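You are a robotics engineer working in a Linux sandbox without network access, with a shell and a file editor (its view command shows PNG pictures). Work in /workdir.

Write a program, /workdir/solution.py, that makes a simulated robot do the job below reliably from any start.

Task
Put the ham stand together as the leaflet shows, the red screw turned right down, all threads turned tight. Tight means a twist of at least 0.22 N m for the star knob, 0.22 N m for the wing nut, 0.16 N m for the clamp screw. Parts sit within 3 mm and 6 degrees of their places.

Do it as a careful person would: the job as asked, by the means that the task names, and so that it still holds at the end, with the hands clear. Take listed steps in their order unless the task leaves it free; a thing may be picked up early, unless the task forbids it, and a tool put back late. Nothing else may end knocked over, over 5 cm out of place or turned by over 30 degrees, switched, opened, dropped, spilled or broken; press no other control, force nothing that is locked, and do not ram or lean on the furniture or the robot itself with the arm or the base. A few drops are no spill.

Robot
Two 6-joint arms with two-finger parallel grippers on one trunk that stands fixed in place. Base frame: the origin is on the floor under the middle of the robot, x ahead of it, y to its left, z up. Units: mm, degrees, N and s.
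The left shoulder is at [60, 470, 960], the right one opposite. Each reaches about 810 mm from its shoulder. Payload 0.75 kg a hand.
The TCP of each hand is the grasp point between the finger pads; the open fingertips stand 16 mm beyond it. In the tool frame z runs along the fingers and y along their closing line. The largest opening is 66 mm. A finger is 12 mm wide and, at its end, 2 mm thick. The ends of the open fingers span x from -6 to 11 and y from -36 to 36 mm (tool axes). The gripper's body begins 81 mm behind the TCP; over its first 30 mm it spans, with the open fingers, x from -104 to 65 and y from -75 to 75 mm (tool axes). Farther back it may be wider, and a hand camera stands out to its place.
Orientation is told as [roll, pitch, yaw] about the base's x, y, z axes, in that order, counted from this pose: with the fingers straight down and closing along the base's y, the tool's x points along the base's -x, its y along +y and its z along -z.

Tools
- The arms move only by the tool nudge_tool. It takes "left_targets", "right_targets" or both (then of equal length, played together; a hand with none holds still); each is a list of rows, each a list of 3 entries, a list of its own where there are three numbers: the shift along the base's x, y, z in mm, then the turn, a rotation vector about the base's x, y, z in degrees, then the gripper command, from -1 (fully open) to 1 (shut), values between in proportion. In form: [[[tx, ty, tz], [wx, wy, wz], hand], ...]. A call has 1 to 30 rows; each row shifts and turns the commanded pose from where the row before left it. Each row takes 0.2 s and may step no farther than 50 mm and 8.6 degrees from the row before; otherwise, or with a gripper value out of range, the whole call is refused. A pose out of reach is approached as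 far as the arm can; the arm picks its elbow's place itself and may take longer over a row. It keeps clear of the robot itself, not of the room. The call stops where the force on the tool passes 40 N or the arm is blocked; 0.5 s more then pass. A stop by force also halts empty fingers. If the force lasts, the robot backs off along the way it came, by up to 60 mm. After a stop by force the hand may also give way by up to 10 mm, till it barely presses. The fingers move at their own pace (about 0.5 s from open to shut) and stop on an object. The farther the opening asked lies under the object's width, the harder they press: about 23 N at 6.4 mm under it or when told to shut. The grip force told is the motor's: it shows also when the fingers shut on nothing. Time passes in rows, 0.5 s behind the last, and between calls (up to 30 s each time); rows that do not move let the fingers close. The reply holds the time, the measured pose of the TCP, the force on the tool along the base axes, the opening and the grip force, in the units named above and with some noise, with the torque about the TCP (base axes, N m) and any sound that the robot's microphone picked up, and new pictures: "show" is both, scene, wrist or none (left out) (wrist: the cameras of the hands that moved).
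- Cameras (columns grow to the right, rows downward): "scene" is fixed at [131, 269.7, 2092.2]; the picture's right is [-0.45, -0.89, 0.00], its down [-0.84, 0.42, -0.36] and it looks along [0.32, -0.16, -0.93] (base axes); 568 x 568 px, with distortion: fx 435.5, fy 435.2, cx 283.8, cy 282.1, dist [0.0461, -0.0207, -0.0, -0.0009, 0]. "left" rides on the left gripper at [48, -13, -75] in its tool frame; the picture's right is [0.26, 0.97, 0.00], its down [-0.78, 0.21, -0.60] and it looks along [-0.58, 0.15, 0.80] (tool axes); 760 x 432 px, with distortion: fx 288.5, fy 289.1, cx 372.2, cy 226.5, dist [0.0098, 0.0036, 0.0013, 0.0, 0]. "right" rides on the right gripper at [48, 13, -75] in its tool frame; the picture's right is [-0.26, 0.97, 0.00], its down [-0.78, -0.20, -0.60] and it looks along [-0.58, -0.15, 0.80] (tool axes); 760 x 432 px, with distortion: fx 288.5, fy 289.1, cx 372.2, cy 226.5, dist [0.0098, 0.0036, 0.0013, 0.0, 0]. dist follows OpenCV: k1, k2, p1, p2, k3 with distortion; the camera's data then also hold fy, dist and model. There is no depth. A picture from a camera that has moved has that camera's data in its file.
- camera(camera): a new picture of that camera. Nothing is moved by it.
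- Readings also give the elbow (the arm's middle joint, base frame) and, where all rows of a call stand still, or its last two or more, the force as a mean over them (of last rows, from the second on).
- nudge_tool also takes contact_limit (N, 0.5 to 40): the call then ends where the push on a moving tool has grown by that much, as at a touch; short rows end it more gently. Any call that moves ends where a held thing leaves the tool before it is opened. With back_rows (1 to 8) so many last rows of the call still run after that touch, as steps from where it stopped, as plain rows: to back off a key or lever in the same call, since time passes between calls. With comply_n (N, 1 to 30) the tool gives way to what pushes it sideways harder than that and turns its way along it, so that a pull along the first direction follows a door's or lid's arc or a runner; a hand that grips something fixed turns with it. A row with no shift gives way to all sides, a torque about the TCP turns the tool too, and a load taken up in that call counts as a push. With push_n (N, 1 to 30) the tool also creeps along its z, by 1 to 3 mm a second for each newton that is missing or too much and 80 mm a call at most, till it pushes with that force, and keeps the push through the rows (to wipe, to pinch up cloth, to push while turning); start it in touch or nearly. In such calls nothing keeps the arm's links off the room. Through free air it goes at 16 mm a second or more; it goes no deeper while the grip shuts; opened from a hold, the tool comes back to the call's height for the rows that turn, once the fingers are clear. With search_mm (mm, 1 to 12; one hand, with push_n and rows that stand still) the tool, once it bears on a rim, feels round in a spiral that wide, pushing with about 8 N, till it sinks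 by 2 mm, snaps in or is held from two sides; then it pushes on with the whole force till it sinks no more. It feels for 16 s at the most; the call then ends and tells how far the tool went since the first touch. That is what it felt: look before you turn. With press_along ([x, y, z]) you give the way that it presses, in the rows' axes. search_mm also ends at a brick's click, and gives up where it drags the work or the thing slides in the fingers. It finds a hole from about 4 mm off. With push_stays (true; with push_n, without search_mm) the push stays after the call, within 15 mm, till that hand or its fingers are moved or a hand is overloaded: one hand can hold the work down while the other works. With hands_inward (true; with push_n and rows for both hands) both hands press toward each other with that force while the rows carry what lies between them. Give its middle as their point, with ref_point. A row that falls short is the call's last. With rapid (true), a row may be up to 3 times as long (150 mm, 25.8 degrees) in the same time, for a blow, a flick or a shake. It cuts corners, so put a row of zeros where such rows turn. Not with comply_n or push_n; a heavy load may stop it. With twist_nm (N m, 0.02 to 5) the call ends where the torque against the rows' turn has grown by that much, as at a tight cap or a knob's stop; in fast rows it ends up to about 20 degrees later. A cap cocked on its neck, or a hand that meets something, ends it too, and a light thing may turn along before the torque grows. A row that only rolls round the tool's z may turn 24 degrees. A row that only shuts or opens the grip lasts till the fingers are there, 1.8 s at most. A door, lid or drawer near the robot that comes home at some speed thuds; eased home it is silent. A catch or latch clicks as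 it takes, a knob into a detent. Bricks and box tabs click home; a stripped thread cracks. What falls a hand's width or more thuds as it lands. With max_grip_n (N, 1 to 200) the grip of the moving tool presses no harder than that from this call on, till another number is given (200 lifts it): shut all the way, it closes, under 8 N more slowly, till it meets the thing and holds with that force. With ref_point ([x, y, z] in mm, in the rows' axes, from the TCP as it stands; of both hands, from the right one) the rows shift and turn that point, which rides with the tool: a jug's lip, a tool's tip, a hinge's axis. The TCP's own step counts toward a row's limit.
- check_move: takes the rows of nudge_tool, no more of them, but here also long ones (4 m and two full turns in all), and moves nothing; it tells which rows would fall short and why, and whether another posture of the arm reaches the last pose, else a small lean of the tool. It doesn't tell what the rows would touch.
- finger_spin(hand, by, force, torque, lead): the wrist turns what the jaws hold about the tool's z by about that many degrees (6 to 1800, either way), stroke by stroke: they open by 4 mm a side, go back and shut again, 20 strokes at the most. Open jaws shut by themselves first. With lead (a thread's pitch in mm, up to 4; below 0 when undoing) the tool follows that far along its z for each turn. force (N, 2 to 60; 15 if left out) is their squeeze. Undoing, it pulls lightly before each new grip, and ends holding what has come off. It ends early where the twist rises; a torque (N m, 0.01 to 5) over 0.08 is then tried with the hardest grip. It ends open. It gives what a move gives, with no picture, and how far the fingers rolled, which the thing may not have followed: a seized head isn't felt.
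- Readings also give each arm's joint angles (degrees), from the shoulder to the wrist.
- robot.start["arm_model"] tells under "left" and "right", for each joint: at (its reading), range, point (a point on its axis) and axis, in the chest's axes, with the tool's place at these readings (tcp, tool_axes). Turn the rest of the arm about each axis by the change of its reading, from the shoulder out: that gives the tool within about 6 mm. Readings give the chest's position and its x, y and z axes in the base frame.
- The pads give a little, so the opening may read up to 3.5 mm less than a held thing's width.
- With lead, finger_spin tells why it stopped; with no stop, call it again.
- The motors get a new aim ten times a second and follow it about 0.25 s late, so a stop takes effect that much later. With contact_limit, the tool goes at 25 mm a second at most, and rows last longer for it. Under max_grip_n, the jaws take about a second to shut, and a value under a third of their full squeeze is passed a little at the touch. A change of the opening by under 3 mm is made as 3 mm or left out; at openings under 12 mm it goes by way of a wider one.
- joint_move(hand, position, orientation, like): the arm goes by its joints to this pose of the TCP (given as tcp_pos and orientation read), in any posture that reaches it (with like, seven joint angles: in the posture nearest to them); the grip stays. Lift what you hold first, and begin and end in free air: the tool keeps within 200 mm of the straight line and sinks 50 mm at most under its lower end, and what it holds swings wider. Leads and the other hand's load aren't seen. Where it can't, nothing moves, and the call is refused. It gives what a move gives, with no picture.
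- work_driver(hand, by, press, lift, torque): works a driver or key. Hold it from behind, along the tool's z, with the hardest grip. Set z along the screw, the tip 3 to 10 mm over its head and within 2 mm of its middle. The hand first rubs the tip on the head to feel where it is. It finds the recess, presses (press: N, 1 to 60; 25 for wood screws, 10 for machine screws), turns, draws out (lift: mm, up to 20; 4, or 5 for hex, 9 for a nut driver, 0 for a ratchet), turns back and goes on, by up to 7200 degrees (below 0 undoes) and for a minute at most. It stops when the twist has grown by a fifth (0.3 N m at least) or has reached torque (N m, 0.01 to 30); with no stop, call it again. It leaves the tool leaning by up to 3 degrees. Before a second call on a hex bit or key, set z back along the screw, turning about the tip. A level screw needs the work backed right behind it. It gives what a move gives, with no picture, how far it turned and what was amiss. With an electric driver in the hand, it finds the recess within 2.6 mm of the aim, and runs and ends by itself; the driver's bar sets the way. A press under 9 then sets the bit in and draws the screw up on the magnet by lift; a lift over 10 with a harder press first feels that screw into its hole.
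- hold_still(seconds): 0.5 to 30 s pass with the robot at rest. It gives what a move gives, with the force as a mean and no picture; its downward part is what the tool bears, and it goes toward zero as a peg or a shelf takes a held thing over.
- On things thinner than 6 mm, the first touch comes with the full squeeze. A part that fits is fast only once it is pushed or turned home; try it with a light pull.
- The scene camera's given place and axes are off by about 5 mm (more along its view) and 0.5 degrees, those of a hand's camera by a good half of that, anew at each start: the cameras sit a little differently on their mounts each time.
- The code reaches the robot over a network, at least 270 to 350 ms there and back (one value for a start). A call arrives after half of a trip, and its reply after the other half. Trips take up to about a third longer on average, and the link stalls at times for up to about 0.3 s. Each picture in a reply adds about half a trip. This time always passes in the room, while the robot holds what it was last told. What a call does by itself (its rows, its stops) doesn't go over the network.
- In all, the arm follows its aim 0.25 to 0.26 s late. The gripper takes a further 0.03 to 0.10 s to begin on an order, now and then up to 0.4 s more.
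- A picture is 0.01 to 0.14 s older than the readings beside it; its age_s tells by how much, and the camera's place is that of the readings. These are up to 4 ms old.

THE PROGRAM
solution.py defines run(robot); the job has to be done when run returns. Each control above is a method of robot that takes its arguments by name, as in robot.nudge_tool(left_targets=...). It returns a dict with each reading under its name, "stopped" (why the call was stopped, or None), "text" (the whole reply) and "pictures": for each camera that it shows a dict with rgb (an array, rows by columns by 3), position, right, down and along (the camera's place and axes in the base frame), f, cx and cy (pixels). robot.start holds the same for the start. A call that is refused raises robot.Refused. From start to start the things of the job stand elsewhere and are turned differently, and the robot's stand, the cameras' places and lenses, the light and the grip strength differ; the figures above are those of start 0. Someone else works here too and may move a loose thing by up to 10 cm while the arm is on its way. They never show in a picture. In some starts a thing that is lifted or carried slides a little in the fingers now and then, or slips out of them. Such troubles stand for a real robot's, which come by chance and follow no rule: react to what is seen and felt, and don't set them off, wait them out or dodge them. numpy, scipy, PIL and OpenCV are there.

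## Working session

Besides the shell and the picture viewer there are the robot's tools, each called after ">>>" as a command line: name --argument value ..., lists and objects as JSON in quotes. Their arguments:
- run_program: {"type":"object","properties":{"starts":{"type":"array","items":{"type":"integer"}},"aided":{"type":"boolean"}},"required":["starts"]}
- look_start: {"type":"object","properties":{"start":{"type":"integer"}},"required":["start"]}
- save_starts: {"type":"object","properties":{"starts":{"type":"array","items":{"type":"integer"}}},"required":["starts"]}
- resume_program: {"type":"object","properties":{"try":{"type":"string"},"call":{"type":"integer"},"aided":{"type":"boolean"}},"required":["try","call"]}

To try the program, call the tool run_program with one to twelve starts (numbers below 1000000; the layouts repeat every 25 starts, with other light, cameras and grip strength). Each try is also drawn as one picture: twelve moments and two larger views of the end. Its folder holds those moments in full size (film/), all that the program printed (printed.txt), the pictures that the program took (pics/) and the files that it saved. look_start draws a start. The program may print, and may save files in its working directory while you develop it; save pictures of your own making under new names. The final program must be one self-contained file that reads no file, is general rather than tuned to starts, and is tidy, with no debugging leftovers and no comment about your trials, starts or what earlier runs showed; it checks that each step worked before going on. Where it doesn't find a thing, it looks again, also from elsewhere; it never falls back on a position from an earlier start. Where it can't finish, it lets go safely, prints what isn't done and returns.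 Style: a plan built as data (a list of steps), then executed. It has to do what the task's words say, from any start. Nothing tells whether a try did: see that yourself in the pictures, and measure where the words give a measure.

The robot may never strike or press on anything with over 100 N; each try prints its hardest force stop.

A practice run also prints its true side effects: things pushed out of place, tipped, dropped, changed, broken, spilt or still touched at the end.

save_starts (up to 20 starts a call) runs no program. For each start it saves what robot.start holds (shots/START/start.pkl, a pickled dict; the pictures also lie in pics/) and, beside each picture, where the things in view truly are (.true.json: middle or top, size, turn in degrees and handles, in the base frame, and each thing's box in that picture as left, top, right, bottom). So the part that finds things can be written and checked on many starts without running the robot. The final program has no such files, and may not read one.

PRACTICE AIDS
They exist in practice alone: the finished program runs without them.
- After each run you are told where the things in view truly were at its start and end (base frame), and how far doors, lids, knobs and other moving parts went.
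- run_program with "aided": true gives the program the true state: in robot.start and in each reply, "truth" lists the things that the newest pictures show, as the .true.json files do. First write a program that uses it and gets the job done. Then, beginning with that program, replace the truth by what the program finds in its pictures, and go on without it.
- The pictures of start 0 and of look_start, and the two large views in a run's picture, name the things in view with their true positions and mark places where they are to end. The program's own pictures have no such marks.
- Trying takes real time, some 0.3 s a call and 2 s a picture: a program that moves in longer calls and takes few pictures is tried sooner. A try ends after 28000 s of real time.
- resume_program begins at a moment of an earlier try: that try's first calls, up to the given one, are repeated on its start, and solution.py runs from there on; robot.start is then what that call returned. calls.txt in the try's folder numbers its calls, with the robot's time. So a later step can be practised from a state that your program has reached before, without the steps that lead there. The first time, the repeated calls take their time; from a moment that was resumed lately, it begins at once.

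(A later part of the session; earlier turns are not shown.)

```bash
cd /workdir; cat src/40_camera.py src/55_fit.py src/60_routes.py
```

```text
# ---------------------------------------------------------------------------------------------
# Pictures, and the calibration of an arm from the pictures of its own camera.
# ---------------------------------------------------------------------------------------------
def picture_pose(picture):
    left, _, right = np.linalg.svd(np.c_[picture['right'], picture['down'], picture['along']])
    return pose(picture['position'], left @ right)


class View:
    """A picture from a hand's camera, with the arm's joint angles and the opening of its fingers."""

    def __init__(self, picture, arm, joints, opening):
        self.rgb, self.arm, self.joints, self.opening = picture['rgb'], arm, joints, opening
        self.size = np.array(self.rgb.shape[1::-1])
        self.focus = np.array([picture['f'], picture.get('fy', picture['f'])])
        self.centre = np.array([picture['cx'], picture['cy']])
        self.dist = np.array(picture.get('dist', np.zeros(5)), float)
        self.pose = arm.place(joints) @ arm.mount

    def local(self, points):
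        return (points - self.pose[:3, 3]) @ self.pose[:3, :3]

    def pixels(self, local):
        flat = np.clip(local[..., :2] / np.maximum(local[..., 2:], 1.0), -30, 30)
        k1, k2, p1, p2, k3 = self.dist
        near = np.clip(flat, -1.6, 1.6)
        r = np.minimum(np.sum(flat ** 2, -1, keepdims=True), 2.6)
        bent = flat * (1 + r * (k1 + r * (k2 + r * k3))) + 2 * near * (near @ (p2, p1))[..., None] + r * (p2, p1)
        return bent * self.focus + self.centre

    def project(self, points):
        return self.pixels(self.local(points))

    def flat(self, pixels):
        """Where pixels lie on the plane at depth one."""
        matrix = np.array([[self.focus[0], 0, self.centre[0]], [0, self.focus[1], self.centre[1]], [0, 0, 1]])
        return cv2.undistortPoints(np.array(pixels, float).reshape(-1, 1, 2), matrix, self.dist).reshape(-1, 2)

    def rays(self, pixels):
        flat = self.flat(pixels)
        return unit(np.c_[flat, np.ones(len(flat))] @ self.pose[:3, :3].T)

    @cached_property
    def covered(self):
        return self.blind(1.0)

    @cached_property
    def clear(self):
        """The pixels that lie well away from the fingers and the picture's edge."""
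        return cv2.erode(1 - self.covered, np.ones((5, 5), np.uint8), borderValue=0)

    @cached_property
    def labels(self):
        return segment(self.rgb, self.covered)

    def is_clear(self, pixels):
        column, row = np.moveaxis(np.clip(pixels + 0.5, 0, self.size - 1).astype(int), -1, 0)
        return self.clear[row, column] > 0

    def shows(self, points):
        local = self.local(points)
        return (local[..., 2] > 20) & self.is_clear(self.pixels(local))

    def chance(self, label, pixels):
        """How likely it is that a grid of pixels shows this."""
        return cv2.remap(self.labels[label], np.float32((pixels - 0.5) / 2), None, cv2.INTER_LINEAR) / 255

    def border(self, label, pixels, normals, is_rim, reach):
        """How many pixels along its normal the label's border lies from each pixel, and how much that counts."""
        steps = np.outer(reach, np.linspace(-1.5, 1.5, 31))
        lines = pixels[:, None] + normals[:, None] * steps[..., None]
        inside = np.where(is_rim[:, None], self.chance('hole', lines), self.chance(label, lines)) - 0.5
        before, after = inside[:, :-1], inside[:, 1:]
        places = steps[:, :-1] + 0.1 * reach[:, None] * before / np.maximum(before - after, 1e-6)
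        places[(before <= 0) | (after > 0) | ~self.is_clear(lines[:, 1:])] = np.inf
        offset = places[np.arange(len(places)), abs(places).argmin(1)]
        found = offset < np.inf
        return np.where(found, offset, 2 * reach * np.sign(inside[:, 15])), np.where(found, 1.0, 0.2)

    def blind(self, margin):
        """The pixels that the hand's own fingers may cover."""
        mask = np.zeros(self.size[::-1], np.uint8)
        for piece in fingers(self.opening):
            local = apply(inverse(self.arm.mount), piece)
            grown = local[:, None] + margin * box((-1, 1), (-1, 1), (0,))
            cv2.fillConvexPoly(mask, cv2.convexHull(self.pixels(grown.reshape(-1, 3)).round().astype(np.int32)), 1)
        return mask


def feature_tracks(views):
    """Spots that three or more views share: for each sighting its view, its spot and its flat position."""
    sift, found, groups = cv2.SIFT_create(2000, contrastThreshold=0.02), [], {}
    for view in views:
        keys, marks = sift.detectAndCompute(cv2.cvtColor(view.rgb, cv2.COLOR_RGB2GRAY), 1 - view.blind(4.0))
        found.append((view.flat([np.subtract(key.pt, 0.25) for key in keys]), np.sqrt(marks / marks.sum(1)[:, None])))

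    def root(item):
        while groups.setdefault(item, item) != item:
            item = groups[item]
        return item

    for i, j in itertools.combinations(range(len(views)), 2):
        likeness = found[i][1] @ found[j][1].T
        own, other, back = np.arange(len(likeness)), likeness.argmax(1), likeness.argmax(0)
        best = likeness[own, other]
        likeness[own, other] = 0
        sure = (1 - best < 0.64 * (1 - likeness.max(1))) & (back[other] == own)
        if sure.sum() < 20:
            continue
        own, other = own[sure], other[sure]
        _, fits = cv2.findEssentialMat(found[i][0][own], found[j][0][other], np.eye(3), cv2.RANSAC, 0.999, 0.0035)
        if fits is not None and fits.sum() >= 18:
            for a, b in zip(own[fits[:, 0] > 0], other[fits[:, 0] > 0]):
                groups[root((i, a))] = root((j, b))
    tracks = {}
    for item in list(groups):
        tracks.setdefault(root(item), []).append(item)
    tracks = [track for track in tracks.values() if 3 <= len(track) == len({view for view, _ in track})]
    sightings = [(view, spot, found[view][0][key]) for spot, track in enumerate(tracks) for view, key in track]
    return [np.array(column) for column in zip(*sightings)]


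def summed(index, values, count):
    total = np.zeros((count,) + values.shape[1:])
    np.add.at(total, index, values)
    return total


def calibrate(arm, views):
    """Fits the joint offsets and the camera's mount so that the views agree; returns the spots that they share."""
    seen_in, spot, flat = feature_tracks(views)
    count, spots, joints = len(views), spot.max() + 1, np.array([view.joints for view in views])
    spread = np.r_[0.01, [1.5] * 4, 4, [3] * 3, [0.35] * 3, np.tile([0.2] * 3 + [0.04] * 3, count)]
    state = np.zeros(len(spread))

    def cameras(values):
        mount = arm.given_mount @ pose(values[6:9], turn(values[9:12]))
        poses, slack = arm.base @ forward(joints + values[:6]) @ mount, values[12:].reshape(-1, 6)
        poses[:, :3, 3] += slack[:, :3]
        poses[:, :3, :3] = Rotation.from_rotvec(slack[:, 3:], degrees=True).as_matrix() @ poses[:, :3, :3]
        return poses, mount

    for scale in (30, 20, 12, 8, 5, 3, 2, 1.5, 1, 1, 0.7, 0.7, 0.7, 0.7):
        poses = cameras(state)[0]
        origin, axes = poses[seen_in, :3, 3], poses[seen_in, :3, :3]
        if scale > 1:
            ray = unit(np.einsum('nij,nj->ni', axes, np.c_[flat, np.ones(len(flat))]))
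            across = np.eye(3) - ray[:, :, None] * ray[:, None]
            firmness = summed(spot, across, spots) + 1e-9 * np.eye(3)
            points = np.linalg.solve(firmness, summed(spot, across @ origin[..., None], spots))[..., 0]
        offset = points[spot] - origin
        local = np.einsum('nji,nj->ni', axes, offset)
        depth = np.maximum(local[:, 2:], 1)
        sound = (np.linalg.eigvalsh(firmness)[:, 0] > 0.003) & (summed(spot, depth[:, 0] < 30, spots) == 0)
        error = (local[:, :2] / depth - flat) * views[0].focus[0]
        weight = (sound[spot] / (1 + np.sum(error ** 2, 1) / scale ** 2) ** 1.5 / (0.5 * scale) ** 2)[:, None, None]
        by_point = np.concatenate([np.tile(np.eye(2), (len(flat), 1, 1)), (-local[:, :2] / depth)[..., None]], 2)
        by_point = views[0].focus[0] / depth[..., None] * by_point @ np.swapaxes(axes, 1, 2)
        by_camera = np.concatenate([-by_point, np.radians(by_point @ cross_matrix(offset))], 2)
        point_t, camera_t = weight * np.swapaxes(by_point, 1, 2), weight * np.swapaxes(by_camera, 1, 2)
        point_inverse = np.linalg.inv(summed(spot, point_t @ by_point, spots) + 1e-5 * np.eye(3))
        point_pull = summed(spot, point_t @ error[..., None], spots)
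        mixed = np.zeros((spots, count, 6, 3))
        mixed[spot, seen_in] = camera_t @ by_point
        mixed = mixed.reshape(spots, -1, 3)
        reduced = mixed @ point_inverse
        normal = block_diag(*summed(seen_in, camera_t @ by_camera, count)) - np.tensordot(reduced, mixed, ((0, 2), (0, 2)))
        pull = summed(seen_in, camera_t @ error[..., None], count).ravel() - (reduced @ point_pull).sum(0)[:, 0]
        moved = [cameras(state + 0.01 * step)[0] for step in np.eye(12, len(state))]
        chain = np.column_stack([np.c_[(m - poses)[:, :3, 3], turn_vector(m @ np.linalg.inv(poses))].ravel() * 100
                                 for m in moved] + [np.eye(6 * count)])
        step = -np.linalg.solve(chain.T @ normal @ chain + np.diag(spread ** -2), chain.T @ pull + state / spread ** 2)
        state += step
        points -= (point_inverse @ (point_pull + (chain @ step @ mixed)[..., None]))[..., 0]
    poses, arm.mount = cameras(state)
    arm.offsets = state[:6]
    for view, camera in zip(views, poses):
        view.pose = camera
    return points[sound & (summed(spot, norm(error, axis=1) < 1.2, spots) >= 3)]


def level(arm, views, points):
    """Turns and shifts the arm's base so that the counter, on which most of the spots lie, is the plane z = 0."""
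    points = points[(abs(points[:, 2]) < 40) & (abs(points[:, 0] - 50) < 200)]
    terms, rng = np.c_[points[:, :2], np.ones(len(points))], np.random.default_rng(0)
    guesses = [np.linalg.lstsq(terms[some], points[some, 2], rcond=None)[0]
               for some in rng.integers(len(points), size=(400, 3))]
    plane = max(guesses, key=lambda guess: np.sum(abs(terms @ guess - points[:, 2]) < 0.8))
    for scale in (1, 0.7, 0.5, 0.5):
        weight = 1 / (1 + ((terms @ plane - points[:, 2]) / scale) ** 2)
        plane = np.linalg.lstsq(terms * weight[:, None], points[:, 2] * weight, rcond=None)[0]
    rebase(arm, views, pose(rotation=turn(swing(np.r_[-plane[:2], 1], EZ))) @ pose(-plane[2] * EZ))


def rebase(arm, views, motion):
    arm.base = motion @ arm.base
    for view in views:
        view.pose = motion @ view.pose


# ---------------------------------------------------------------------------------------------
# Finding things in pictures and fitting their outlines.
# ---------------------------------------------------------------------------------------------
def outline(shape, placement, view, blockers=()):
    """What a view should show of a shape's silhouette and rims: points, pixels, normals, lengths and which are rims."""
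    eye = apply(inverse(placement), view.pose[:3, 3])
    edges, rims = shape.edges, shape.rims
    edges = edges[(edges[:, 6:9] @ eye + edges[:, 9] > 0) != (edges[:, 10:13] @ eye + edges[:, 13] > 0)]
    rims = rims[np.sum(unit(eye - rims[:, :3]) * rims[:, 9:], 1) > 0.35]
    points, stretch = np.vstack([edges[:, :3], rims[:, :3]]), np.vstack([edges[:, 3:6], rims[:, 3:6]])
    is_rim = np.arange(len(points)) >= len(edges)
    out = unit(np.cross(points - eye, stretch))
    out *= np.sign(np.sum(out * np.vstack([edges[:, 6:9] + edges[:, 10:13], rims[:, 6:9]]), 1))[:, None]
    distance = norm(points - eye, axis=1)
    own = shape.hit(eye, unit(points + out * (distance * ~is_rim / view.focus[0])[:, None] - eye))
    points, ahead, beside = (apply(placement, points + step) for step in (0, stretch, out))
    shown = np.where(is_rim, own > distance - 1, own == np.inf) & view.shows(points)
    for other, place in blockers:
        back = inverse(place)
        origin, rays = apply(back, view.pose[:3, 3]), unit(points - view.pose[:3, 3]) @ back[:3, :3].T
        near = shown & (norm(other.middle - origin) ** 2 - (rays @ (other.middle - origin)) ** 2 < other.radius ** 2)
        if near.any():
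            shown[near] = other.hit(origin, rays[near]) > distance[near] - 2
    pixels, ahead, beside = view.project(np.array([points, ahead, beside])[:, shown])
    normals = unit((ahead - pixels)[:, ::-1] * (1, -1))
    normals *= np.sign(np.sum(normals * (beside - pixels), 1))[:, None]
    return points[shown], pixels, normals, norm(ahead - pixels, axis=1), is_rim[shown]


def misfits(model, placement, views, reach, blockers):
    """For each bit of outline: its point, the way out, how far out its border lies (mm), its trust, length and blur."""
    rows = [np.zeros((0, 10))]
    for view, (label, shape) in itertools.product(views, model.items()):
        others = [(other, placement) for other in model.values() if other is not shape]
        points, pixels, normals, length, is_rim = outline(shape, placement, view, [*blockers, *others])
        if len(points):
            local = view.local(points)
            pixel = local[:, 2] / view.focus[0]
            offset, trust = view.border(label, pixels, normals, is_rim, np.maximum(reach / pixel, 2.5))
            out = np.c_[normals, -np.sum(normals * local[:, :2], 1) / local[:, 2]] @ view.pose[:3, :3].T
            rows.append(np.c_[points, out, offset * pixel, trust, length * pixel, np.hypot(0.2, 0.5 * pixel)])
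    return np.vstack(rows)


def sinkings(shape, placement):
    """Rows like those of misfits for the corners of a shape that lie under the ground."""
    corners = apply(placement, shape.corners)
    depth = ground().height(corners[:, None] + box((-3, 3), (-3, 3), (0,))).min(1) - corners[:, 2]
    under = depth > 0.2
    return np.array([np.r_[corner, EZ, min(down, 2), 1, 60 / under.sum(), 0.4]
                     for corner, down in zip(corners[under], depth[under])]).reshape(-1, 10)


@dataclass
class Fit:
    pose: np.ndarray
    share: float        # how much of the outline lies on a border in the pictures
    length: float       # mm of outline in sight
    overlap: float = 0  # how far the silhouette and the patch with its label are the same

    @property
    def score(self):
        return (self.share + 2 * self.overlap) / 3


def refine(model, placement, views, spread, reaches=(8, 4, 2, 1.2, 1.2), blockers=(), axes=np.eye(3), grounded=False):
    """Moves a model (shapes by label) onto the pictures; spread is how far it may shift and turn along the axes."""
    start, shape = placement, next(iter(model.values()))
    prior = block_diag(axes, axes) @ np.diag(np.asarray(spread, float) ** -2) @ block_diag(axes, axes).T
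    for reach in reaches:
        seen, centre = misfits(model, placement, views, reach, blockers), apply(placement, shape.middle)
        rows = np.vstack([seen, sinkings(shape, placement)]) if grounded else seen
        slope = np.c_[rows[:, 3:6], np.radians(np.cross(rows[:, :3] - centre, rows[:, 3:6]))]
        offset, trust, length, blur = rows[:, 6:].T
        gone = np.r_[centre - apply(start, shape.middle), turn_vector(placement[:3, :3] @ start[:3, :3].T)]
        step = np.zeros(6)
        for tolerance in (1.5, 0.7, 0.4, 0.3):
            scale = np.maximum(tolerance * reach, 1.5 * blur)
            weight = trust * length / 10 / blur ** 2 / (1 + ((offset - slope @ step) / scale) ** 2)
            step = np.linalg.solve(slope.T @ (slope * weight[:, None]) + prior, slope.T @ (weight * offset) - prior @ gone)
        placement = shifted(about(centre, step[3:]) @ placement, step[:3])
    fitting, worth = (row[:len(seen)] for row in (trust / (1 + ((offset - slope @ step) / (2.5 * blur)) ** 4), length / blur))
    return Fit(placement, fitting @ worth / (worth.sum() + 1e-9), length[:len(seen)].sum())


def coverage(kind, placements, view, centre, blockers):
    """For poses of a part about a point: the areas in a view where it is and shows, is and fails to show, and shows besides."""
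    shape, eye = PARTS[kind], view.pose[:3, 3]
    across = np.linalg.svd((centre - eye)[None])[2][1:]
    grid = centre + 1.3 * shape.radius * np.moveaxis(np.mgrid[-1:1:36j, -1:1:36j], 0, -1).reshape(-1, 2) @ across
    grid = grid[view.shows(grid) & (norm(grid - centre, axis=1) < 1.3 * shape.radius)]
    if not len(grid):
        return np.zeros((len(placements), 3))

    def depths(other, place):
        return other.hit(apply(inverse(place), eye), unit(grid - eye) @ place[:3, :3])

    own, *bare = (view.chance(label, view.project(grid)[None])[0] for label in (kind, 'nothing', 'board', 'leaflet'))
    hidden = np.min([depths(*blocker) for blocker in blockers] + [np.full(len(grid), 1e6)], axis=0)
    claimed = np.any([depths(other, place) < np.inf for other, place in blockers if other is shape], axis=0)
    covers = np.array([depths(shape, placement) < hidden + 2 for placement in placements])
    return np.c_[covers @ own, covers @ (0.4 * (1 - own) + 0.6 * sum(bare)), ~covers @ (own * ~claimed)]


def judge(kind, fits, views, blockers, centre=None):
    """Some fits of one part, the best first."""
    centre = apply(fits[0].pose, PARTS[kind].middle) if centre is None else centre
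    areas = sum(coverage(kind, [fit.pose for fit in fits], view, centre, blockers) for view in views)
    for fit, area in zip(fits, areas):
        fit.overlap = area[0] / (area.sum() + 5)
    return sorted(fits, key=lambda fit: -fit.score)


def presence(kind, placement, view, blockers):
    """How much of what a view should show of a part has its label; 1 if it should show next to nothing."""
    there, missing, _ = coverage(kind, [placement], view, apply(placement, PARTS[kind].middle), blockers)[0]
    return there / (there + missing) if there + missing > 12 else 1.0


def hulls(views):
    """For each kind of part the points over the counter that the views see as such, with their votes."""
    grid = np.mgrid[-140:290:5, -720:720:5, 3:90:6].reshape(3, -1).T.astype(np.float32)
    votes, sights = np.zeros((len(grid), len(PARTS)), np.float32), np.zeros(len(grid), np.uint8)
    for view in views:
        local = view.local(grid)
        cells = np.nonzero((local[:, 2] > 20) & (norm(local, axis=1) < 750) & (abs(local[:, 0]) < 1.5 * local[:, 2]))[0]
        pixels = view.pixels(local[cells])
        clear = view.is_clear(pixels)
        cells, (column, row) = cells[clear], (pixels[clear] / 2).astype(int).T
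        bare = sum(view.labels[label] / np.float32(255) for label in ('nothing', 'board', 'leaflet'))
        evidence = np.dstack([view.labels[kind] / np.float32(255) - 0.4 * bare - 0.05 for kind in PARTS])
        votes[cells] += evidence[row, column] * np.minimum(350 / local[cells, 2:], 1.5)
        sights[cells] += 1
    votes[sights < 2] = 0
    return {kind: (grid[own > 0.2], own[own > 0.2]) for kind, own in zip(PARTS, votes.T)}


def best_views(views, point, count):
    """The nearest views that show a point, from as many sides as may be."""
    views, chosen = [view for view in views if view.shows(point + box((-8, 8), (-8, 8), (0,))).sum() > 1], []
    while views and len(chosen) < count:
        def worth(view):
            sight = point - view.pose[:3, 3]
            return min([angle(sight, point - other.pose[:3, 3]) for other in chosen] + [35]) / norm(sight) ** 2
        chosen.append(max(views, key=worth))
        views.remove(chosen[-1])
    return chosen


def identify(kind, centre, views, blockers):
    """The pose of a part whose bulk lies about a point, whichever way up it is."""
    shape, model, loose = PARTS[kind], {kind: PARTS[kind]}, (15, 15, 15, 25, 25, 25)
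    views = best_views(views, centre, 6)
    if not views:
        return Fit(pose(centre), 0, 0)
    guesses = [pose(centre - rotation @ shape.bulk, rotation) for rotation in attitudes(kind, LIES[kind], 30)]
    guesses = [shifted(guess, -min(ground().clearance(guess[None], shape.corners)[0], 0) * EZ) for guess in guesses]
    fits = [refine(model, guess, views[:3], loose, (12, 8, 5, 3), blockers, grounded=True) for guess in guesses]
    fits = [refine(model, fit.pose, views, loose, (5, 3, 2, 1.2, 1.2), blockers, grounded=True)
            for fit in judge(kind, fits, views, blockers, centre)[:5]]
    return judge(kind, fits, views, blockers)[0]


def likeliest(shape, points, votes):
    """The middle of the strongest cluster of votes."""
    centre = max(points[np.argsort(-votes)[:200]], key=lambda point: votes ** 2 @ (norm(points - point, axis=1) < 12))
    for reach in (1.5, 1.2, 1.0):
        near = norm(points - centre, axis=1) < reach * shape.radius
        centre = np.average(points[near], axis=0, weights=votes[near] ** 3 + 1e-9)
    return centre


def find_leaflet(views):
    """The pose of the leaflet's stand behind the board."""
    views = sorted(views, key=lambda view: -view.labels['leaflet'].sum(dtype=int))[:8]
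    fits = [refine({'leaflet': LEAFLET}, pose((260, y, 0)), views, (40, 60, 0.1, 0.01, 0.01, 10), (50, 30, 16, 8, 4))
            for y in (-190, -120)]
    return max(fits, key=lambda fit: fit.share).pose


# ---------------------------------------------------------------------------------------------
# Ways through the room, and places to look from.
# ---------------------------------------------------------------------------------------------
def between(start, stop):
    count = int(max(norm((forward(stop) - forward(start))[:3, 3]) / 8, norm(stop - start) / 3)) + 2
    return np.linspace(start, stop, count)


def route(arm, relief, goal, points):
    """Postures that lead from the arm's to the goal, with room for the hand and these points (tool frame)."""
    ends = np.array([arm.joints, goal])
    end_room, tools = relief.room_for(arm, ends, points), arm.place(ends)

    def lifted(tool, lift, back=0.0):
        inward = unit((arm.base[:3, 3] - tool[:3, 3]) * (1, 1, 0))
        return np.clip(arm.solve(shifted(tool, lift * EZ + back * inward)), JOINT_LOW, JOINT_HIGH)

    def ways_out(tool):
        upward = [(30, 0), (70, 0), (120, 0), (120, 50), (180, 0), (180, 80), (250, 40), (250, 130)]
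        rearward = [(40, 0), (40, 50), (90, 20), (70, 110)]
        return [lifted(tool, *step) for step in upward] + [lifted(backed(tool, back), lift) for back, lift in rearward]

    @cache
    def passable(start, stop, care):
        path = between(stops[start], stops[stop])
        away = norm(arm.place(path)[:, None, :3, 3] - tools[:, :3, 3], axis=-1)
        wanted = np.minimum((np.minimum(end_room - 1.2, 0.6 * care * end_room) + 0.1 * care * away).min(1), 14 * care)
        return start == stop or np.all(relief.room_for(arm, path, points) >= wanted)

    middle = arm.place(ends.mean(0))
    detours = [lifted(middle, max(height - middle[2, 3], 0), back) for height, back in ((180, 0), (270, 30), (320, 120), (320, 220))]
    exits, entries = ([end, *ways_out(tool)] for end, tool in zip(ends, tools))
    stops, count = np.array(exits + entries + detours), len(exits)
    options = [[0, a, *via, b, count] for a in range(count) for b in range(count, 2 * count)
               for via in [[]] + [[k] for k in range(2 * count, len(stops))]]
    options.sort(key=lambda option: norm(np.diff(stops[option], axis=0) * (2, 2, 2, 1, 1, 1), axis=1).sum())
    for care, option in itertools.product((1.0, 0.6, 0.3), options):
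        legs = [(a, b) for a, b in zip(option, option[1:]) if a != b]
        if all(passable(*leg, care) for leg in [legs[0], legs[-1], *legs[1:-1]]):
            return [stops[stop] for _, stop in legs]
    raise NoWay(f'the {arm.side} arm finds no free way')


def lookouts(arm, relief, target, distances, points):
    """Postures in which the hand's camera has a clear sight of a point: joint angles, camera poses and room."""
    bearing, tilt, distance, row = np.array(list(itertools.product(
        np.arange(-180, 180, 15), (-15, 0, 15, 30, 45, 60), distances, (-0.5, -0.25, 0.0)))).T
    rotation, mount = aim(bearing, tilt), arm.mount
    sight = rotation @ mount[:3, :3] @ unit(np.c_[0 * row, row, 1 + 0 * row])[..., None]
    tools = np.tile(np.eye(4), (len(row), 1, 1))
    tools[:, :3, :3], tools[:, :3, 3] = rotation, target - sight[..., 0] * distance[:, None] - rotation @ mount[:3, 3]
    joints = arm.solve(tools)
    joints = joints[(leeway(joints) > 2) & (sight[:, 2, 0] < -0.25)]
    eyes = (arm.place(joints) @ mount)[:, :3, 3]
    line = eyes[:, None] + (target - eyes)[:, None] * np.linspace(0, 0.8, 30)[:, None]
    joints = joints[(line[..., 2] > relief.height(line)).all(1)]
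    room = relief.room_for(arm, joints, points)
    return joints[room > 11], arm.place(joints[room > 11]) @ mount, room[room > 11]
```

```bash
cd /workdir; cat src/65_grasps.py src/70_bench.py
```

```text
# ---------------------------------------------------------------------------------------------
# Grasps, and chains of them that bring a part from where it lies to its seat.
# ---------------------------------------------------------------------------------------------
@dataclass
class Pinch:
    """Where the pads meet a part: the point between them, their closing line, the width there and how poor a hold it is."""
    point: tuple
    line: tuple
    width: float
    penalty: float = 0.0
    off_seat: float = 0.0   # how much poorer it is for putting the part in
    gap: float = 13.0       # how much wider than the part the jaws are opened

    @property
    def opening(self):
        return min(self.width + self.gap, WIDEST)


NEVER = np.inf
PINCHES = {
    'ring': [Pinch((0, 0, 5.5), EY, 38), Pinch((0, 0, 7.7), EY, 38, 1), Pinch((0, 14, 5), EZ, 10, 3, 2)],
    'column': [Pinch((0, 0, 74), EY, 30, 0.5), Pinch((0, 0, 34), EY, 30)],
    'sleeve': [Pinch((0, 0, 15), EY, 18), Pinch((0, 0, 22), EY, 18, 0.5), Pinch((0, 3, 15), EZ, 30, 2, NEVER)],
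    'yoke': [Pinch((0, 0, 7), EY, 26), Pinch((22, 0, 12), EY, 26, 0.5), Pinch((45, 0, 21), EY, 26, 4, NEVER),
             Pinch((0, 4, 5.5), EZ, 11, 2, 2), Pinch((45, 4, 14), EZ, 28, 4, NEVER)],
    'bar': [Pinch((0, 0, 6), EY, 26), Pinch((0, 0, 8.5), EY, 26, 0.5), Pinch((20, 0, 7), EY, 26, 1.5, 1),
            Pinch((45, 0, 7), EY, 26, 5, NEVER), Pinch((0, 6, 6), EZ, 12, 2, 2)],
    'knob': [Pinch((0, 0, 21.5), EY, 29), Pinch((0, 0, 21.5), EX, 34, 1.5), Pinch((0, 0, 6), EY, 18, 2, NEVER)],
    'screw': [Pinch((0, 0, 38), EY, 25.5), Pinch((0, 0, 38), EX, 30, 1), Pinch((0, 0, 12), EY, 7.8, 3, NEVER)],
    'foot': [Pinch((0, 0, 20), EY, 24), Pinch((0, 0, 20), EX, 24), Pinch((0, 0, 5), EY, 44, 1),
             Pinch((24, 12, 4), EZ, 8, 4, NEVER)],
    'nut': [Pinch((0, 0, 14.5), EX, 40, 9), Pinch((0, 0, 6.5), EY, 16), Pinch((0, 5, 5), EZ, 10, 1, NEVER, gap=9)],
    'cradle': [Pinch((0, 0, 28), EY, 37), Pinch((0, 0, 17), EX, 12, 2, NEVER), Pinch((0, 0, 10), EY, 12, 3, NEVER),
               Pinch((36, 9, 46), (-0.47, 0, 0.88), 4.6, 3, 2)],
    'dish': [Pinch((0, 0, 13), EY, 56), Pinch((22, 0, 13), EY, 56, 1), Pinch((54, 0, 13), EX, 2, 3)],
    'pin': [Pinch((0, 0, 46), EY, 12), Pinch((0, 0, 36), EY, 12)],
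}
# How a part may be put down; all others upright.
RESTS = {'column': [UP, SIDE], 'yoke': [UP, SIDE], 'knob': [UP, SIDE], 'screw': [SIDE], 'cradle': [UP, SIDE]}
# Parts that fall upright when they are let go tipped on an edge: the ways in which that edge may lie, and how far out.
TIPPING = {'nut': ((-30, 0, 30), 8), 'yoke': ((0,), 13), 'bar': ((0,), 13), 'foot': ((0,), 22)}
PAD_MIDDLE, FINGERTIP = 2.5, 16.0
REGRASP = 7.0           # what it costs to put a part down and take it anew
HAPHAZARD = 60.0        # the same if it is not known how it will come to lie
SPOTS = ([(x, y, DECK) for x, y in ((-52, 20), (0, -55), (-52, 85), (52, 60), (0, 115), (52, -15), (-52, -15))]
         + [(-92, y, MAT_TOP) for y in (-60, -20, 20, 60, -170, 170)]
         + [(x, side * y, MAT_TOP) for x in (-75, -30, 30) for y in (270, 330, 390, 450) for side in (1, -1)])
SKEWS = [14 * np.array(steps) for steps in itertools.product(range(-2, 3), repeat=3) if norm(steps) <= 2]
ROUGH_SKIN = np.vstack([skin(HAND_BODY, 22.0), skin(fingers(40), 18.0)])
HOVER = 22.0            # how far over a seat's entry a part is brought first


@dataclass
class Grasp:
    pinch: Pinch
    hold: np.ndarray    # the tool in the part's frame
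    penalty: float


@cache
def grasps(kind):
    """The ways to close the fingers on a part without touching it elsewhere."""
    shape, found, body, jaws = PARTS[kind], [], Shape(HAND_BODY), cache(lambda opening: Shape(fingers(opening)))
    for pinch, side, pitch, (depth, penalty) in itertools.product(
            PINCHES[kind], (1, -1), np.arange(0, 360, 7.5), ((3.5, 1.2), (6.5, 0.3), (10, 0))):
        line = side * unit(np.array(pinch.line, float))
        if side < 0 and pinch.point[:2] == (0, 0) and line[2] == 0:
            continue
        along = turn(line * pitch) @ unit(np.cross(line, EY if abs(line[1]) < 0.9 else EX))
        axes = np.c_[np.cross(line, along), line, along]
        hold = pose(pinch.point - axes @ (PAD_MIDDLE, 0, FINGERTIP - depth), axes)
        part = apply(inverse(hold), shape.skin)
        touching = [(jaws(pinch.width + 2.5).distance(part), 0), (body.distance(part), 5)]
        coming = [(jaws(pinch.opening).distance(part + back * EZ), 1) for back in (10, 25)]
        if all(distance.min() > least for distance, least in touching + coming):
            found.append(Grasp(pinch, hold, pinch.penalty + penalty))
    return found


@cache
def twins(kind):
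    """The motions that bring a part onto itself."""
    shape = PARTS[kind]
    turns = [spun(EZ, yaw) for yaw in np.arange(0, 360, 360 / (shape.symmetry or 24))]
    return np.array(turns + [about(shape.middle, 180 * EX) @ other for other in turns if shape.flips])


@cache
def releases(kind, upright):
    """The poses in which a part can be let go, from the one in which it is to rest, and their penalties."""
    sides, edge = TIPPING[kind] if upright and kind in TIPPING else ((), 0)
    tips = [(np.eye(4), 0)] + [(pose(EZ) @ spun(EZ, side + half) @ about(-edge * EY, tilt * EX) @ spun(EZ, -side - half), penalty)
                               for side in sides for half in (0, 180) for tilt, penalty in ((26, 1), (32, 1.5), (38, 3.5))]
    return np.vstack([tip @ twins(kind) for tip, _ in tips]), np.repeat([penalty for _, penalty in tips], len(twins(kind)))


def resting(kind, rotation):
    """A part's pose when it is turned so and touches the ground with its middle over the origin."""
    shape = PARTS[kind]
    return pose(-rotation @ shape.middle * (1, 1, 0) - (shape.corners @ rotation[2]).min() * EZ, rotation)


def nearest_twin(kind, placement, like):
    """Of the poses that fill the same space, the one that is turned least from another."""
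    poses = placement @ twins(kind)
    best = poses[np.sum(poses[:, :3, :3] * like[:3, :3], axis=(1, 2)).argmax()]
    return best if PARTS[kind].symmetry else best @ spun(EZ, heading(like[:3, 0] @ best[:3, :3]))


def displacement(kind, first, second):
    """How far any point of a part moves from one pose to another."""
    return norm(apply(first, PARTS[kind].corners) - apply(nearest_twin(kind, second, first), PARTS[kind].corners), axis=1).max()


def squared(kind, placement):
    """A round part's pose, turned about its own axis so that its y lies level."""
    if PARTS[kind].symmetry or abs(placement[2, 2]) > 0.9995:
        return placement
    return placement @ spun(EZ, np.degrees(np.arctan2(placement[2, 1], placement[2, 0])))


def pick_risk(room, arm, tools, opening):
    return room.risk_along(arm, [tools, backed(tools, 15), backed(tools, 40), shifted(tools, 30 * EZ)], opening)


def seat_risk(room, arm, tools, opening, depth, free_fall):
    """For tools that hold a part where it is to rest: the risk of bringing it there, and how far above they let go."""
    falls = [fall for fall in (0, 3, 6, 10, 16, 25, 35, 50, 65) if fall <= free_fall]
    above = np.arange(depth + HOVER, falls[-1], -25)
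    risk, best = room.risk_along(arm, [shifted(tools, up * EZ) for up in above], opening), np.full(len(tools), np.inf)
    heights = np.zeros(len(tools))
    for fall in reversed(falls):
        some, there = np.isfinite(risk), shifted(tools, fall * EZ)
        risk[some] = np.maximum(risk[some], room.risk(arm, there[some], opening))
        total = risk + 0.5 * fall ** 0.5
        better = total < best
        total[better] += room.risk(arm, backed(there[better], 35), opening) / 2
        better = total < best
        best[better], heights[better] = total[better], fall
    return best, heights


def rough_risk(room, arm, tools, opening):
    """A quick guess at pick_risk for open ground."""
    joints = arm.solve(tools)
    slack = np.minimum(leeway(joints), leeway(arm.solve(shifted(tools, 30 * EZ)))) - 1
    risk = np.where(slack > 0, 3 * np.exp(-abs(slack) / 4), np.inf)
    for relief, points, least, weight, fade in ((ground(), np.vstack(fingers(opening)), 0.9, 3, 1.5),
                                                (room.whole, np.vstack(HAND_BODY), 6, 15, 4),
                                                (room.things, ROUGH_SKIN, 9, 25, 4)):
        some = np.isfinite(risk)
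        clearance = relief.clearance(tools[some], points)
        risk[some] += np.where(clearance > least, weight * np.exp(-abs(clearance) / fade), np.inf)
    return risk


@dataclass
class Pick:
    cost: float
    arm: Arm
    grasp: Grasp
    tool: np.ndarray
    opening: float
    pose: np.ndarray        # the part's, as the twin that the grasp is meant for


@dataclass
class Drop:
    cost: float
    pose: np.ndarray        # where the part touches down
    fall: float             # how far above that it is let go
    rest: np.ndarray        # where it comes to rest
    is_seat: bool = False


class Planner:
    """Weighs the ways to bring one kind of part into the seat of a step."""

    def __init__(self, arms, room, step, seat):
        self.arms, self.room, self.step, self.seat = arms, room, step, seat
        self.grasps, self.twins, self.checked = grasps(step.kind), twins(step.kind), set()
        self.penalty = np.array([grasp.penalty for grasp in self.grasps])
        self.turns = np.array([spun(EZ, yaw) for yaw in range(0, 360, 15)]) if step.twist else self.twins
        self.seating = self.table(seat, lambda *how: seat_risk(*how, step.depth, step.free_fall)[0], self.turns).min(-1)
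        self.seating += [grasp.pinch.off_seat for grasp in self.grasps]

    def table(self, placement, risk_of, turns):
        """Risks by arm, grasp and turn of a part that lies so."""
        tools = squared(self.step.kind, placement) @ turns @ np.array([[grasp.hold] for grasp in self.grasps])
        openings = np.array([[grasp.pinch.opening] for grasp in self.grasps])
        risks = np.full((len(self.arms), *tools.shape[:2]), np.inf)
        for (k, arm), opening in itertools.product(enumerate(self.arms), np.unique(openings)):
            some = (tools[..., 2, 2] < 0.05) & (openings == opening)
            if some.any():
                risks[k][some] = risk_of(self.room, arm, tools[some], opening)
        return risks

    @cached_property
    def spots(self):
        """Free places on flat ground, well apart."""
        radius, found = PARTS[self.step.kind].radius, []
        for spot in np.array(SPOTS, float):
            flat = np.ptp(ground().height(spot + lathe([(0.55 * radius, 0)]))) < 1
            if flat and self.are_free(shifted(self.rests, spot)).mean() > 0.3 and all(norm(spot - other) > 70 for other in found):
                found.append(spot)
        return found

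    @cached_property
    def rests(self):
        kind = self.step.kind
        return np.array([resting(kind, rotation) for rotation in attitudes(kind, RESTS.get(kind, [UP]), 20)])

    def are_free(self, poses):
        points = PARTS[self.step.kind].skin
        return (self.room.things.clearance(poses, points) > 10) & (ground().clearance(poses, points) > -1)

    @cached_property
    def placements(self):
        """Poses in which the part can rest on free, flat ground."""
        return [placement for spot in self.spots for placement in shifted(self.rests, spot)[self.are_free(shifted(self.rests, spot))]]

    def ways_via(self, placement, risk_of):
        """The risks, by arm and grasp, of putting the part down so and of taking it from there."""
        turns, penalties = releases(self.step.kind, placement[2, 2] > 0.99)
        risks = self.table(placement, risk_of, turns) + penalties
        return risks.min(-1), risks[..., penalties == 0].min(-1)

    @cached_property
    def via(self):
        """The ways by all placements; they are guesses until a chain leads there."""
        return np.stack([self.ways_via(placement, rough_risk) for placement in self.placements], -1)

    def onward(self, entry):
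        """What it costs to go on from each placement; entry() tells what it costs to get there."""
        while True:
            (putting, taking), held = self.via, self.seating
            for _ in range(4):
                going = (taking + (self.penalty + held)[..., None]).reshape(-1, len(self.placements))
                lying = REGRASP + going.min(0)
                held = np.minimum(self.seating, (putting + lying).min(-1))
            chain = [np.argmin(entry() + lying)]
            for _ in range(3):
                grip = np.unravel_index(going[:, chain[-1]].argmin(), held.shape)
                if held[grip] < self.seating[grip]:
                    chain.append(np.argmin(putting[grip] + lying))
            if self.checked.issuperset(chain):
                return lying
            for k in set(chain) - self.checked:
                self.via[..., k] = self.ways_via(self.placements[k], pick_risk)
                self.checked.add(k)

    def square_pick(self, placement, risk_of, narrower, extra):
        def narrowed(room, arm, tools, opening):
            return risk_of(room, arm, tools, opening - narrower)

        picking = self.table(placement, narrowed, self.twins) + self.penalty[:, None] + extra
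        costs = picking + np.minimum(self.seating[..., None], HAPHAZARD)
        if costs.min() > picking.min() + self.seating.min() + REGRASP and self.placements:
            lying = self.onward(lambda: (picking.min(-1)[..., None] + self.via[0]).min((0, 1)))
            costs = np.minimum(costs, picking + (self.via[0] + lying).min(-1)[..., None])
        arm, k, twin = np.unravel_index(costs.argmin(), costs.shape)
        grasp, taken = self.grasps[k], squared(self.step.kind, placement) @ self.twins[twin]
        return Pick(costs.min(), self.arms[arm], grasp, taken @ grasp.hold, grasp.pinch.opening - narrower, taken)

    def pick(self, placement):
        """How best to take a part that lies so: squarely, else with barely open jaws, else askew for them to square it."""
        shape, best = PARTS[self.step.kind], self.square_pick(placement, pick_risk, 0, 0)

        def skew_risk(room, arm, tools, opening):
            risk, jaws = pick_risk(room, arm, tools, opening), Shape(fingers(opening))
            for k in np.nonzero(np.isfinite(risk))[0]:
                part = apply(inverse(tools[k]) @ placement, shape.skin)
                risk[k] += 0 if min(jaws.distance(part + back * EZ).min() for back in (0, 12)) > 1.5 else np.inf
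            return risk

        for skew in sorted(SKEWS, key=norm):
            narrower, extra = (0, 4 + norm(skew) / 3) if skew.any() else (6, 3)
            if best.cost > self.seating.min() + REGRASP * (1 + skew.any()) + extra:
                skewed = about(apply(placement, shape.bulk), placement[:3, :3] @ skew) @ placement
                other = self.square_pick(skewed, skew_risk, narrower, extra)
                if other.cost < best.cost:
                    best, other.pose = other, placement @ inverse(skewed) @ other.pose
        return best

    def drop(self, arm, hold, pinch, may_seat):
        """Where best to bring a part that is held so: into its seat, or to a place where it can be taken anew."""
        kind, poses = self.step.kind, self.seat @ self.turns
        risk, falls = seat_risk(self.room, arm, poses @ hold, pinch.opening, self.step.depth, self.step.free_fall)
        k = risk.argmin()
        best = Drop(risk[k] + pinch.off_seat if may_seat else np.inf, poses[k], falls[k], poses[k], True)
        if best.cost > self.seating.min() + REGRASP and self.placements:
            ways = [releases(kind, placement[2, 2] > 0.99) for placement in self.placements]
            poses = np.vstack([squared(kind, placement) @ turns for placement, (turns, _) in zip(self.placements, ways)])
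            places = np.repeat(np.arange(len(ways)), [len(turns) for turns, _ in ways])
            risk, falls = seat_risk(self.room, arm, poses @ hold, pinch.opening, 0, 6)
            risk += np.concatenate([penalties for _, penalties in ways])
            risk += self.onward(lambda: np.array([risk[places == k].min() for k in range(len(ways))]))[places]
            k = risk.argmin()
            best = min(best, Drop(risk[k], poses[k], falls[k], self.placements[places[k]]), key=lambda drop: drop.cost)
        return best if best.cost < HAPHAZARD else min(best, self.dump(arm, hold, pinch), key=lambda drop: drop.cost)

    def dump(self, arm, hold, pinch):
        """A way to put the part down as it comes, as near to its seat and as little tipped as may be."""
        kind = self.step.kind
        rotations = [aim(*how) @ hold[:3, :3].T for how in itertools.product(range(0, 360, 30), range(-60, 61, 15), (0, 45, 90, -45))]
        poses = np.array([shifted(resting(kind, rotation), spot) for spot in self.spots or SPOTS for rotation in rotations])
        risk, falls = seat_risk(self.room, arm, poses @ hold, pinch.opening, 0, 16)
        tipped = np.min([angle(poses[:, 2, :3], (twin @ np.r_[up, 0])[:3]) for up in RESTS.get(kind, [UP]) for twin in self.twins], axis=0)
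        risk += HAPHAZARD + tipped / 8 + norm((poses - self.seat)[:, :3, 3], axis=1) / 60 + 30 * ~self.are_free(poses)
        k = risk.argmin()
        return Drop(risk[k], poses[k], falls[k], poses[k])


# ---------------------------------------------------------------------------------------------
# What is known of the workplace, and the looks that find it out.
# ---------------------------------------------------------------------------------------------
KIT = {'foot': 1, 'nut': 2, 'cradle': 1, 'dish': 1, 'pin': 2, 'ring': 2, 'column': 2, 'yoke': 1, 'sleeve': 2, 'bar': 1,
       'knob': 2, 'screw': 1}
STAND = {'board': BOARD, 'post': POSTS}
UNSURVEYED = ([box((-130, 232), (200, 600), (0, 100)), box((-130, 232), (-660, -50), (0, 85)),
               plate([(125, 0), (390, 0), (300, 270)], 290) - 160 * EY]
              + [lathe([(14, 0), (14, ROD_TOP + 10)], (x, ROD_Y)) for x in (-ROD_X, ROD_X)])
# The left arm's survey: the spot looked at, the bearing from the arm's own and the tilt; the right one's is mirrored.
SURVEY = [(120, 560, 0, 10), (-40, 520, 35, -10), (-20, 380, -30, -10), (130, 400, 20, 20), (110, 250, -35, 25),
          (-30, 250, 25, 0), (40, 150, 10, 25), (0, 60, -15, 20), (30, -20, 15, 40), (-20, 130, -40, 30),
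          (60, 330, -60, 15), (60, 450, 55, 25)]
GOOD_FIT = 0.5
USUAL_SIDE = {kind: -400 if kind in ('foot', 'nut', 'cradle', 'dish', 'pin', 'screw') else 400 for kind in KIT}


@dataclass(eq=False)
class Part:
    kind: str
    pose: np.ndarray
    seated: bool = False

    @property
    def shape(self):
        return PARTS[self.kind]

    @property
    def centre(self):
        return apply(self.pose, self.shape.middle)


def board_centre(views, around, reach):
    """Where the views together show most of a board's top."""
    grid = np.moveaxis(np.mgrid[-reach - 80:reach + 80:3, -reach - 210:reach + 210:3, DECK:DECK + 1][..., 0], 0, -1) + around
    evidence = sum(view.shows(grid) * (view.chance('board', view.project(grid)) - 0.4) for view in views)
    score = cv2.blur(evidence, (133, 50), borderType=cv2.BORDER_CONSTANT)
    if score.max() < 0.15:
        raise Trouble('the board is not in sight')
    return grid[np.unravel_index(score.argmax(), score.shape)] - DECK * EZ


def settled(kind, placement):
    """A part's pose without the slight tilt that a fit gives to what in truth lies flat."""
    shape, up = PARTS[kind], placement[2, :3]
    lies = [EZ, -EZ] + ([EY, -EY] if shape.symmetry else [unit(up * (1, 1, 0) + 1e-9)])
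    nearest = min(lies, key=lambda lie: angle(lie, up))
    if np.radians(angle(nearest, up)) * shape.radius > 0.9:
        return placement
    return about(apply(placement, shape.middle), swing(placement[:3, :3] @ nearest, EZ)) @ placement


class Bench:
    def __init__(self, robot):
        self.arms = [Arm(robot, side) for side in SHOULDERS]
        self.parts, self.board, self.scenery, self.busy = [], np.eye(4), UNSURVEYED, None

    def room(self, without=None):
        return Room(self.scenery + [apply(self.board, piece) for piece in POSTS.pieces]
                    + [apply(part.pose, piece) for part in self.parts if part is not without for piece in part.shape.pieces])

    def blockers(self, near, without=None):
        """What may hide something at this point."""
        return ([(part.shape, part.pose) for part in self.parts if part is not without and norm(part.centre - near) < 220]
                + [(FURNITURE, np.eye(4))] + [(shape, self.board) for shape in STAND.values() if without is not None])

    def go(self, arm, goal, room, load=np.zeros((0, 3)), opening=None):
        """Takes an arm to a posture, the other one having made way."""
        if self.busy not in (None, arm):
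            self.park()
        self.busy, points = arm, np.vstack([finger_skin(arm.opening), finger_skin(opening or arm.opening), load])
        stops = route(arm, room.whole, goal, points)
        arm.width = opening or arm.width
        if not arm.travel(stops):
            raise Trouble('the %s arm was stopped on its way' % arm.side)

    def park(self):
        if self.busy:
            self.go(self.busy, self.busy.parked, self.room())
            self.busy = None

    def find_board(self):
        """Lifts both hands well over the counter and looks for the board from there."""
        views = []
        for arm in self.arms:
            arm.travel([np.clip(arm.solve(shifted(arm.tool, 50 * EZ)), JOINT_LOW, JOINT_HIGH), arm.parked])
        for arm in self.arms:
            for bearing in (10, 35, 60):
                arm.travel([backward(pose([290, 0, 235], aim(0, 15))) - arm.hand * bearing * np.eye(6)[0]])
                views.append(arm.look())
            arm.travel([arm.parked])
        centre = board_centre(views, np.array([480, 80, COUNTER]), 300)
        for arm in self.arms:
            rebase(arm, [], pose(-centre))

    def sweep(self, arm, lower=0):
        """Views of all that lies on an arm's side of the counter."""
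        room, views = self.room(), []
        for x, y, bearing, tilt in SURVEY:
            target = np.array([x, arm.hand * y, 0.0])
            for more in range(0, 60, 5):
                rotation = aim(heading(target - arm.base[:3, 3]) + arm.hand * bearing, tilt + more)
                sight = rotation @ arm.mount[:3, :3] @ unit(np.array([0, -0.42, 1]))
                eye = target + sight / sight[2] * ((275 if y > 330 else 330) - lower - 1.5 * more)
                joints = arm.solve(pose(eye - rotation @ arm.mount[:3, 3], rotation))
                if leeway(joints) > 0 and room.whole.room_for(arm, joints[None], finger_skin(WIDEST))[0] > 13:
                    with suppress(NoWay):
                        self.go(arm, joints, room, opening=WIDEST)
                        views.append(arm.look())
                    break
        return views

    def survey(self):
        """Calibrates both arms on the board and finds the leaflet and the parts."""
        self.find_board()
        views = []
        for arm in self.arms:
            own = self.sweep(arm)
            level(arm, own, calibrate(arm, own))
            fit = refine(STAND, pose(board_centre(own, np.zeros(3), 60)), own, (9, 9, 0.3, 0.03, 0.03, 2), (10, 6, 3, 2, 1.2, 1.2))
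            if fit.share < 0.4:
                raise Trouble('the board is not where it seemed to be')
            rebase(arm, own, inverse(fit.pose))
            views += own
        self.scenery = [apply(find_leaflet(views), LEAFLET_STAND)]
        self.spot(KIT, views)
        for kind in filter(self.missing, KIT):
            self.search(kind)

    def missing(self, kind):
        return KIT[kind] - sum(part.kind == kind for part in self.parts)

    def spot(self, kinds, views):
        """Adds the missing parts of these kinds that the views show, and looks more closely where they leave doubt."""
        found = hulls(views)
        for closely, kind in itertools.product((False, True), sorted(kinds, key=lambda kind: -PARTS[kind].radius)):
            shape, (points, votes) = PARTS[kind], found[kind]
            for _ in range(4):
                known = [part for part in self.parts if part.kind == kind]
                for part in known:
                    votes = votes * (shape.distance(apply(inverse(part.pose), points)) > 9)
                if not self.missing(kind) or votes.sum() < 2:
                    break
                centre = likeliest(shape, points, votes)
                close = self.looks_at(centre, (170, 220), 3) if closely else []
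                fit = identify(kind, centre, views + close, self.blockers(centre, kind))
                part = Part(kind, settled(kind, fit.pose))
                if fit.score > (0.45 if closely else 0.53) and all(norm(part.centre - other.centre) > 8 for other in known):
                    self.parts.append(part)
                else:
                    votes = votes * (norm(points - centre, axis=1) > 1.3 * shape.radius)

    def look_at(self, arm, target, distances, unlike, room, load=np.zeros((0, 3))):
        """A view of a point, from well aside of some other places; None if the arm has no such outlook."""
        joints, cameras, space = lookouts(arm, room.whole, target, distances, np.vstack([finger_skin(arm.opening), load]))
        sights = target - cameras[:, :3, 3]
        apart = np.min([angle(sights, target - eye) for eye in unlike] + [np.full(len(joints), 50)], axis=0)
        costs = norm((joints - arm.joints) * (1, 1, 1, 0.5, 0.5, 0.5), axis=1) / 8 - apart + norm(sights, axis=1) / 6 - space
        for k in np.argsort(costs)[:3]:
            with suppress(NoWay):
                self.go(arm, joints[k], room, load)
                return arm.look()

    def looks_at(self, target, distances, count, arm=None, unlike=()):
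        arm = arm or min(self.arms, key=lambda arm: norm(arm.base[:3, 3] - target))
        room, views = self.room(), []
        for _ in range(count):
            view = self.look_at(arm, target, distances, [*unlike, *(view.pose[:3, 3] for view in views)], room)
            views += [view] if view else []
        return views

    def locate(self, part, views):
        """Fits a part anew about where it is thought to be; tells whether the newest view shows it there."""
        kind, blockers = part.kind, self.blockers(part.centre, part)
        fit = refine({kind: part.shape}, part.pose, views, (5, 5, 3, 8, 8, 12), (6, 3, 2, 1.2, 1.2), blockers, grounded=not part.seated)
        fit, = judge(kind, [fit], views, blockers)
        if fit.score < GOOD_FIT + 0.2 and not part.seated:
            other = identify(kind, apply(fit.pose, part.shape.bulk), views, blockers)
            fit = other if other.score > fit.score + 0.03 else fit
        if fit.score < GOOD_FIT or presence(kind, fit.pose, views[-1], blockers) < 0.5:
            return False
        part.pose = settled(kind, nearest_twin(kind, fit.pose, part.pose))
        return True

    def search(self, kind, near=None):
        """Looks for missing parts of a kind: first round a place, then all over the counter, from other heights."""
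        side = near[1] if near is not None else USUAL_SIDE[kind]
        arms = sorted(self.arms, key=lambda arm: abs(arm.base[1, 3] - side))
        if near is not None:
            self.spot([kind], self.looks_at(near * (1, 1, 0) + 15 * EZ, (260, 320), 4))
        for lower, arm in itertools.product((50, 90), arms):
            if self.missing(kind):
                self.spot([kind], self.sweep(arm, lower))
```

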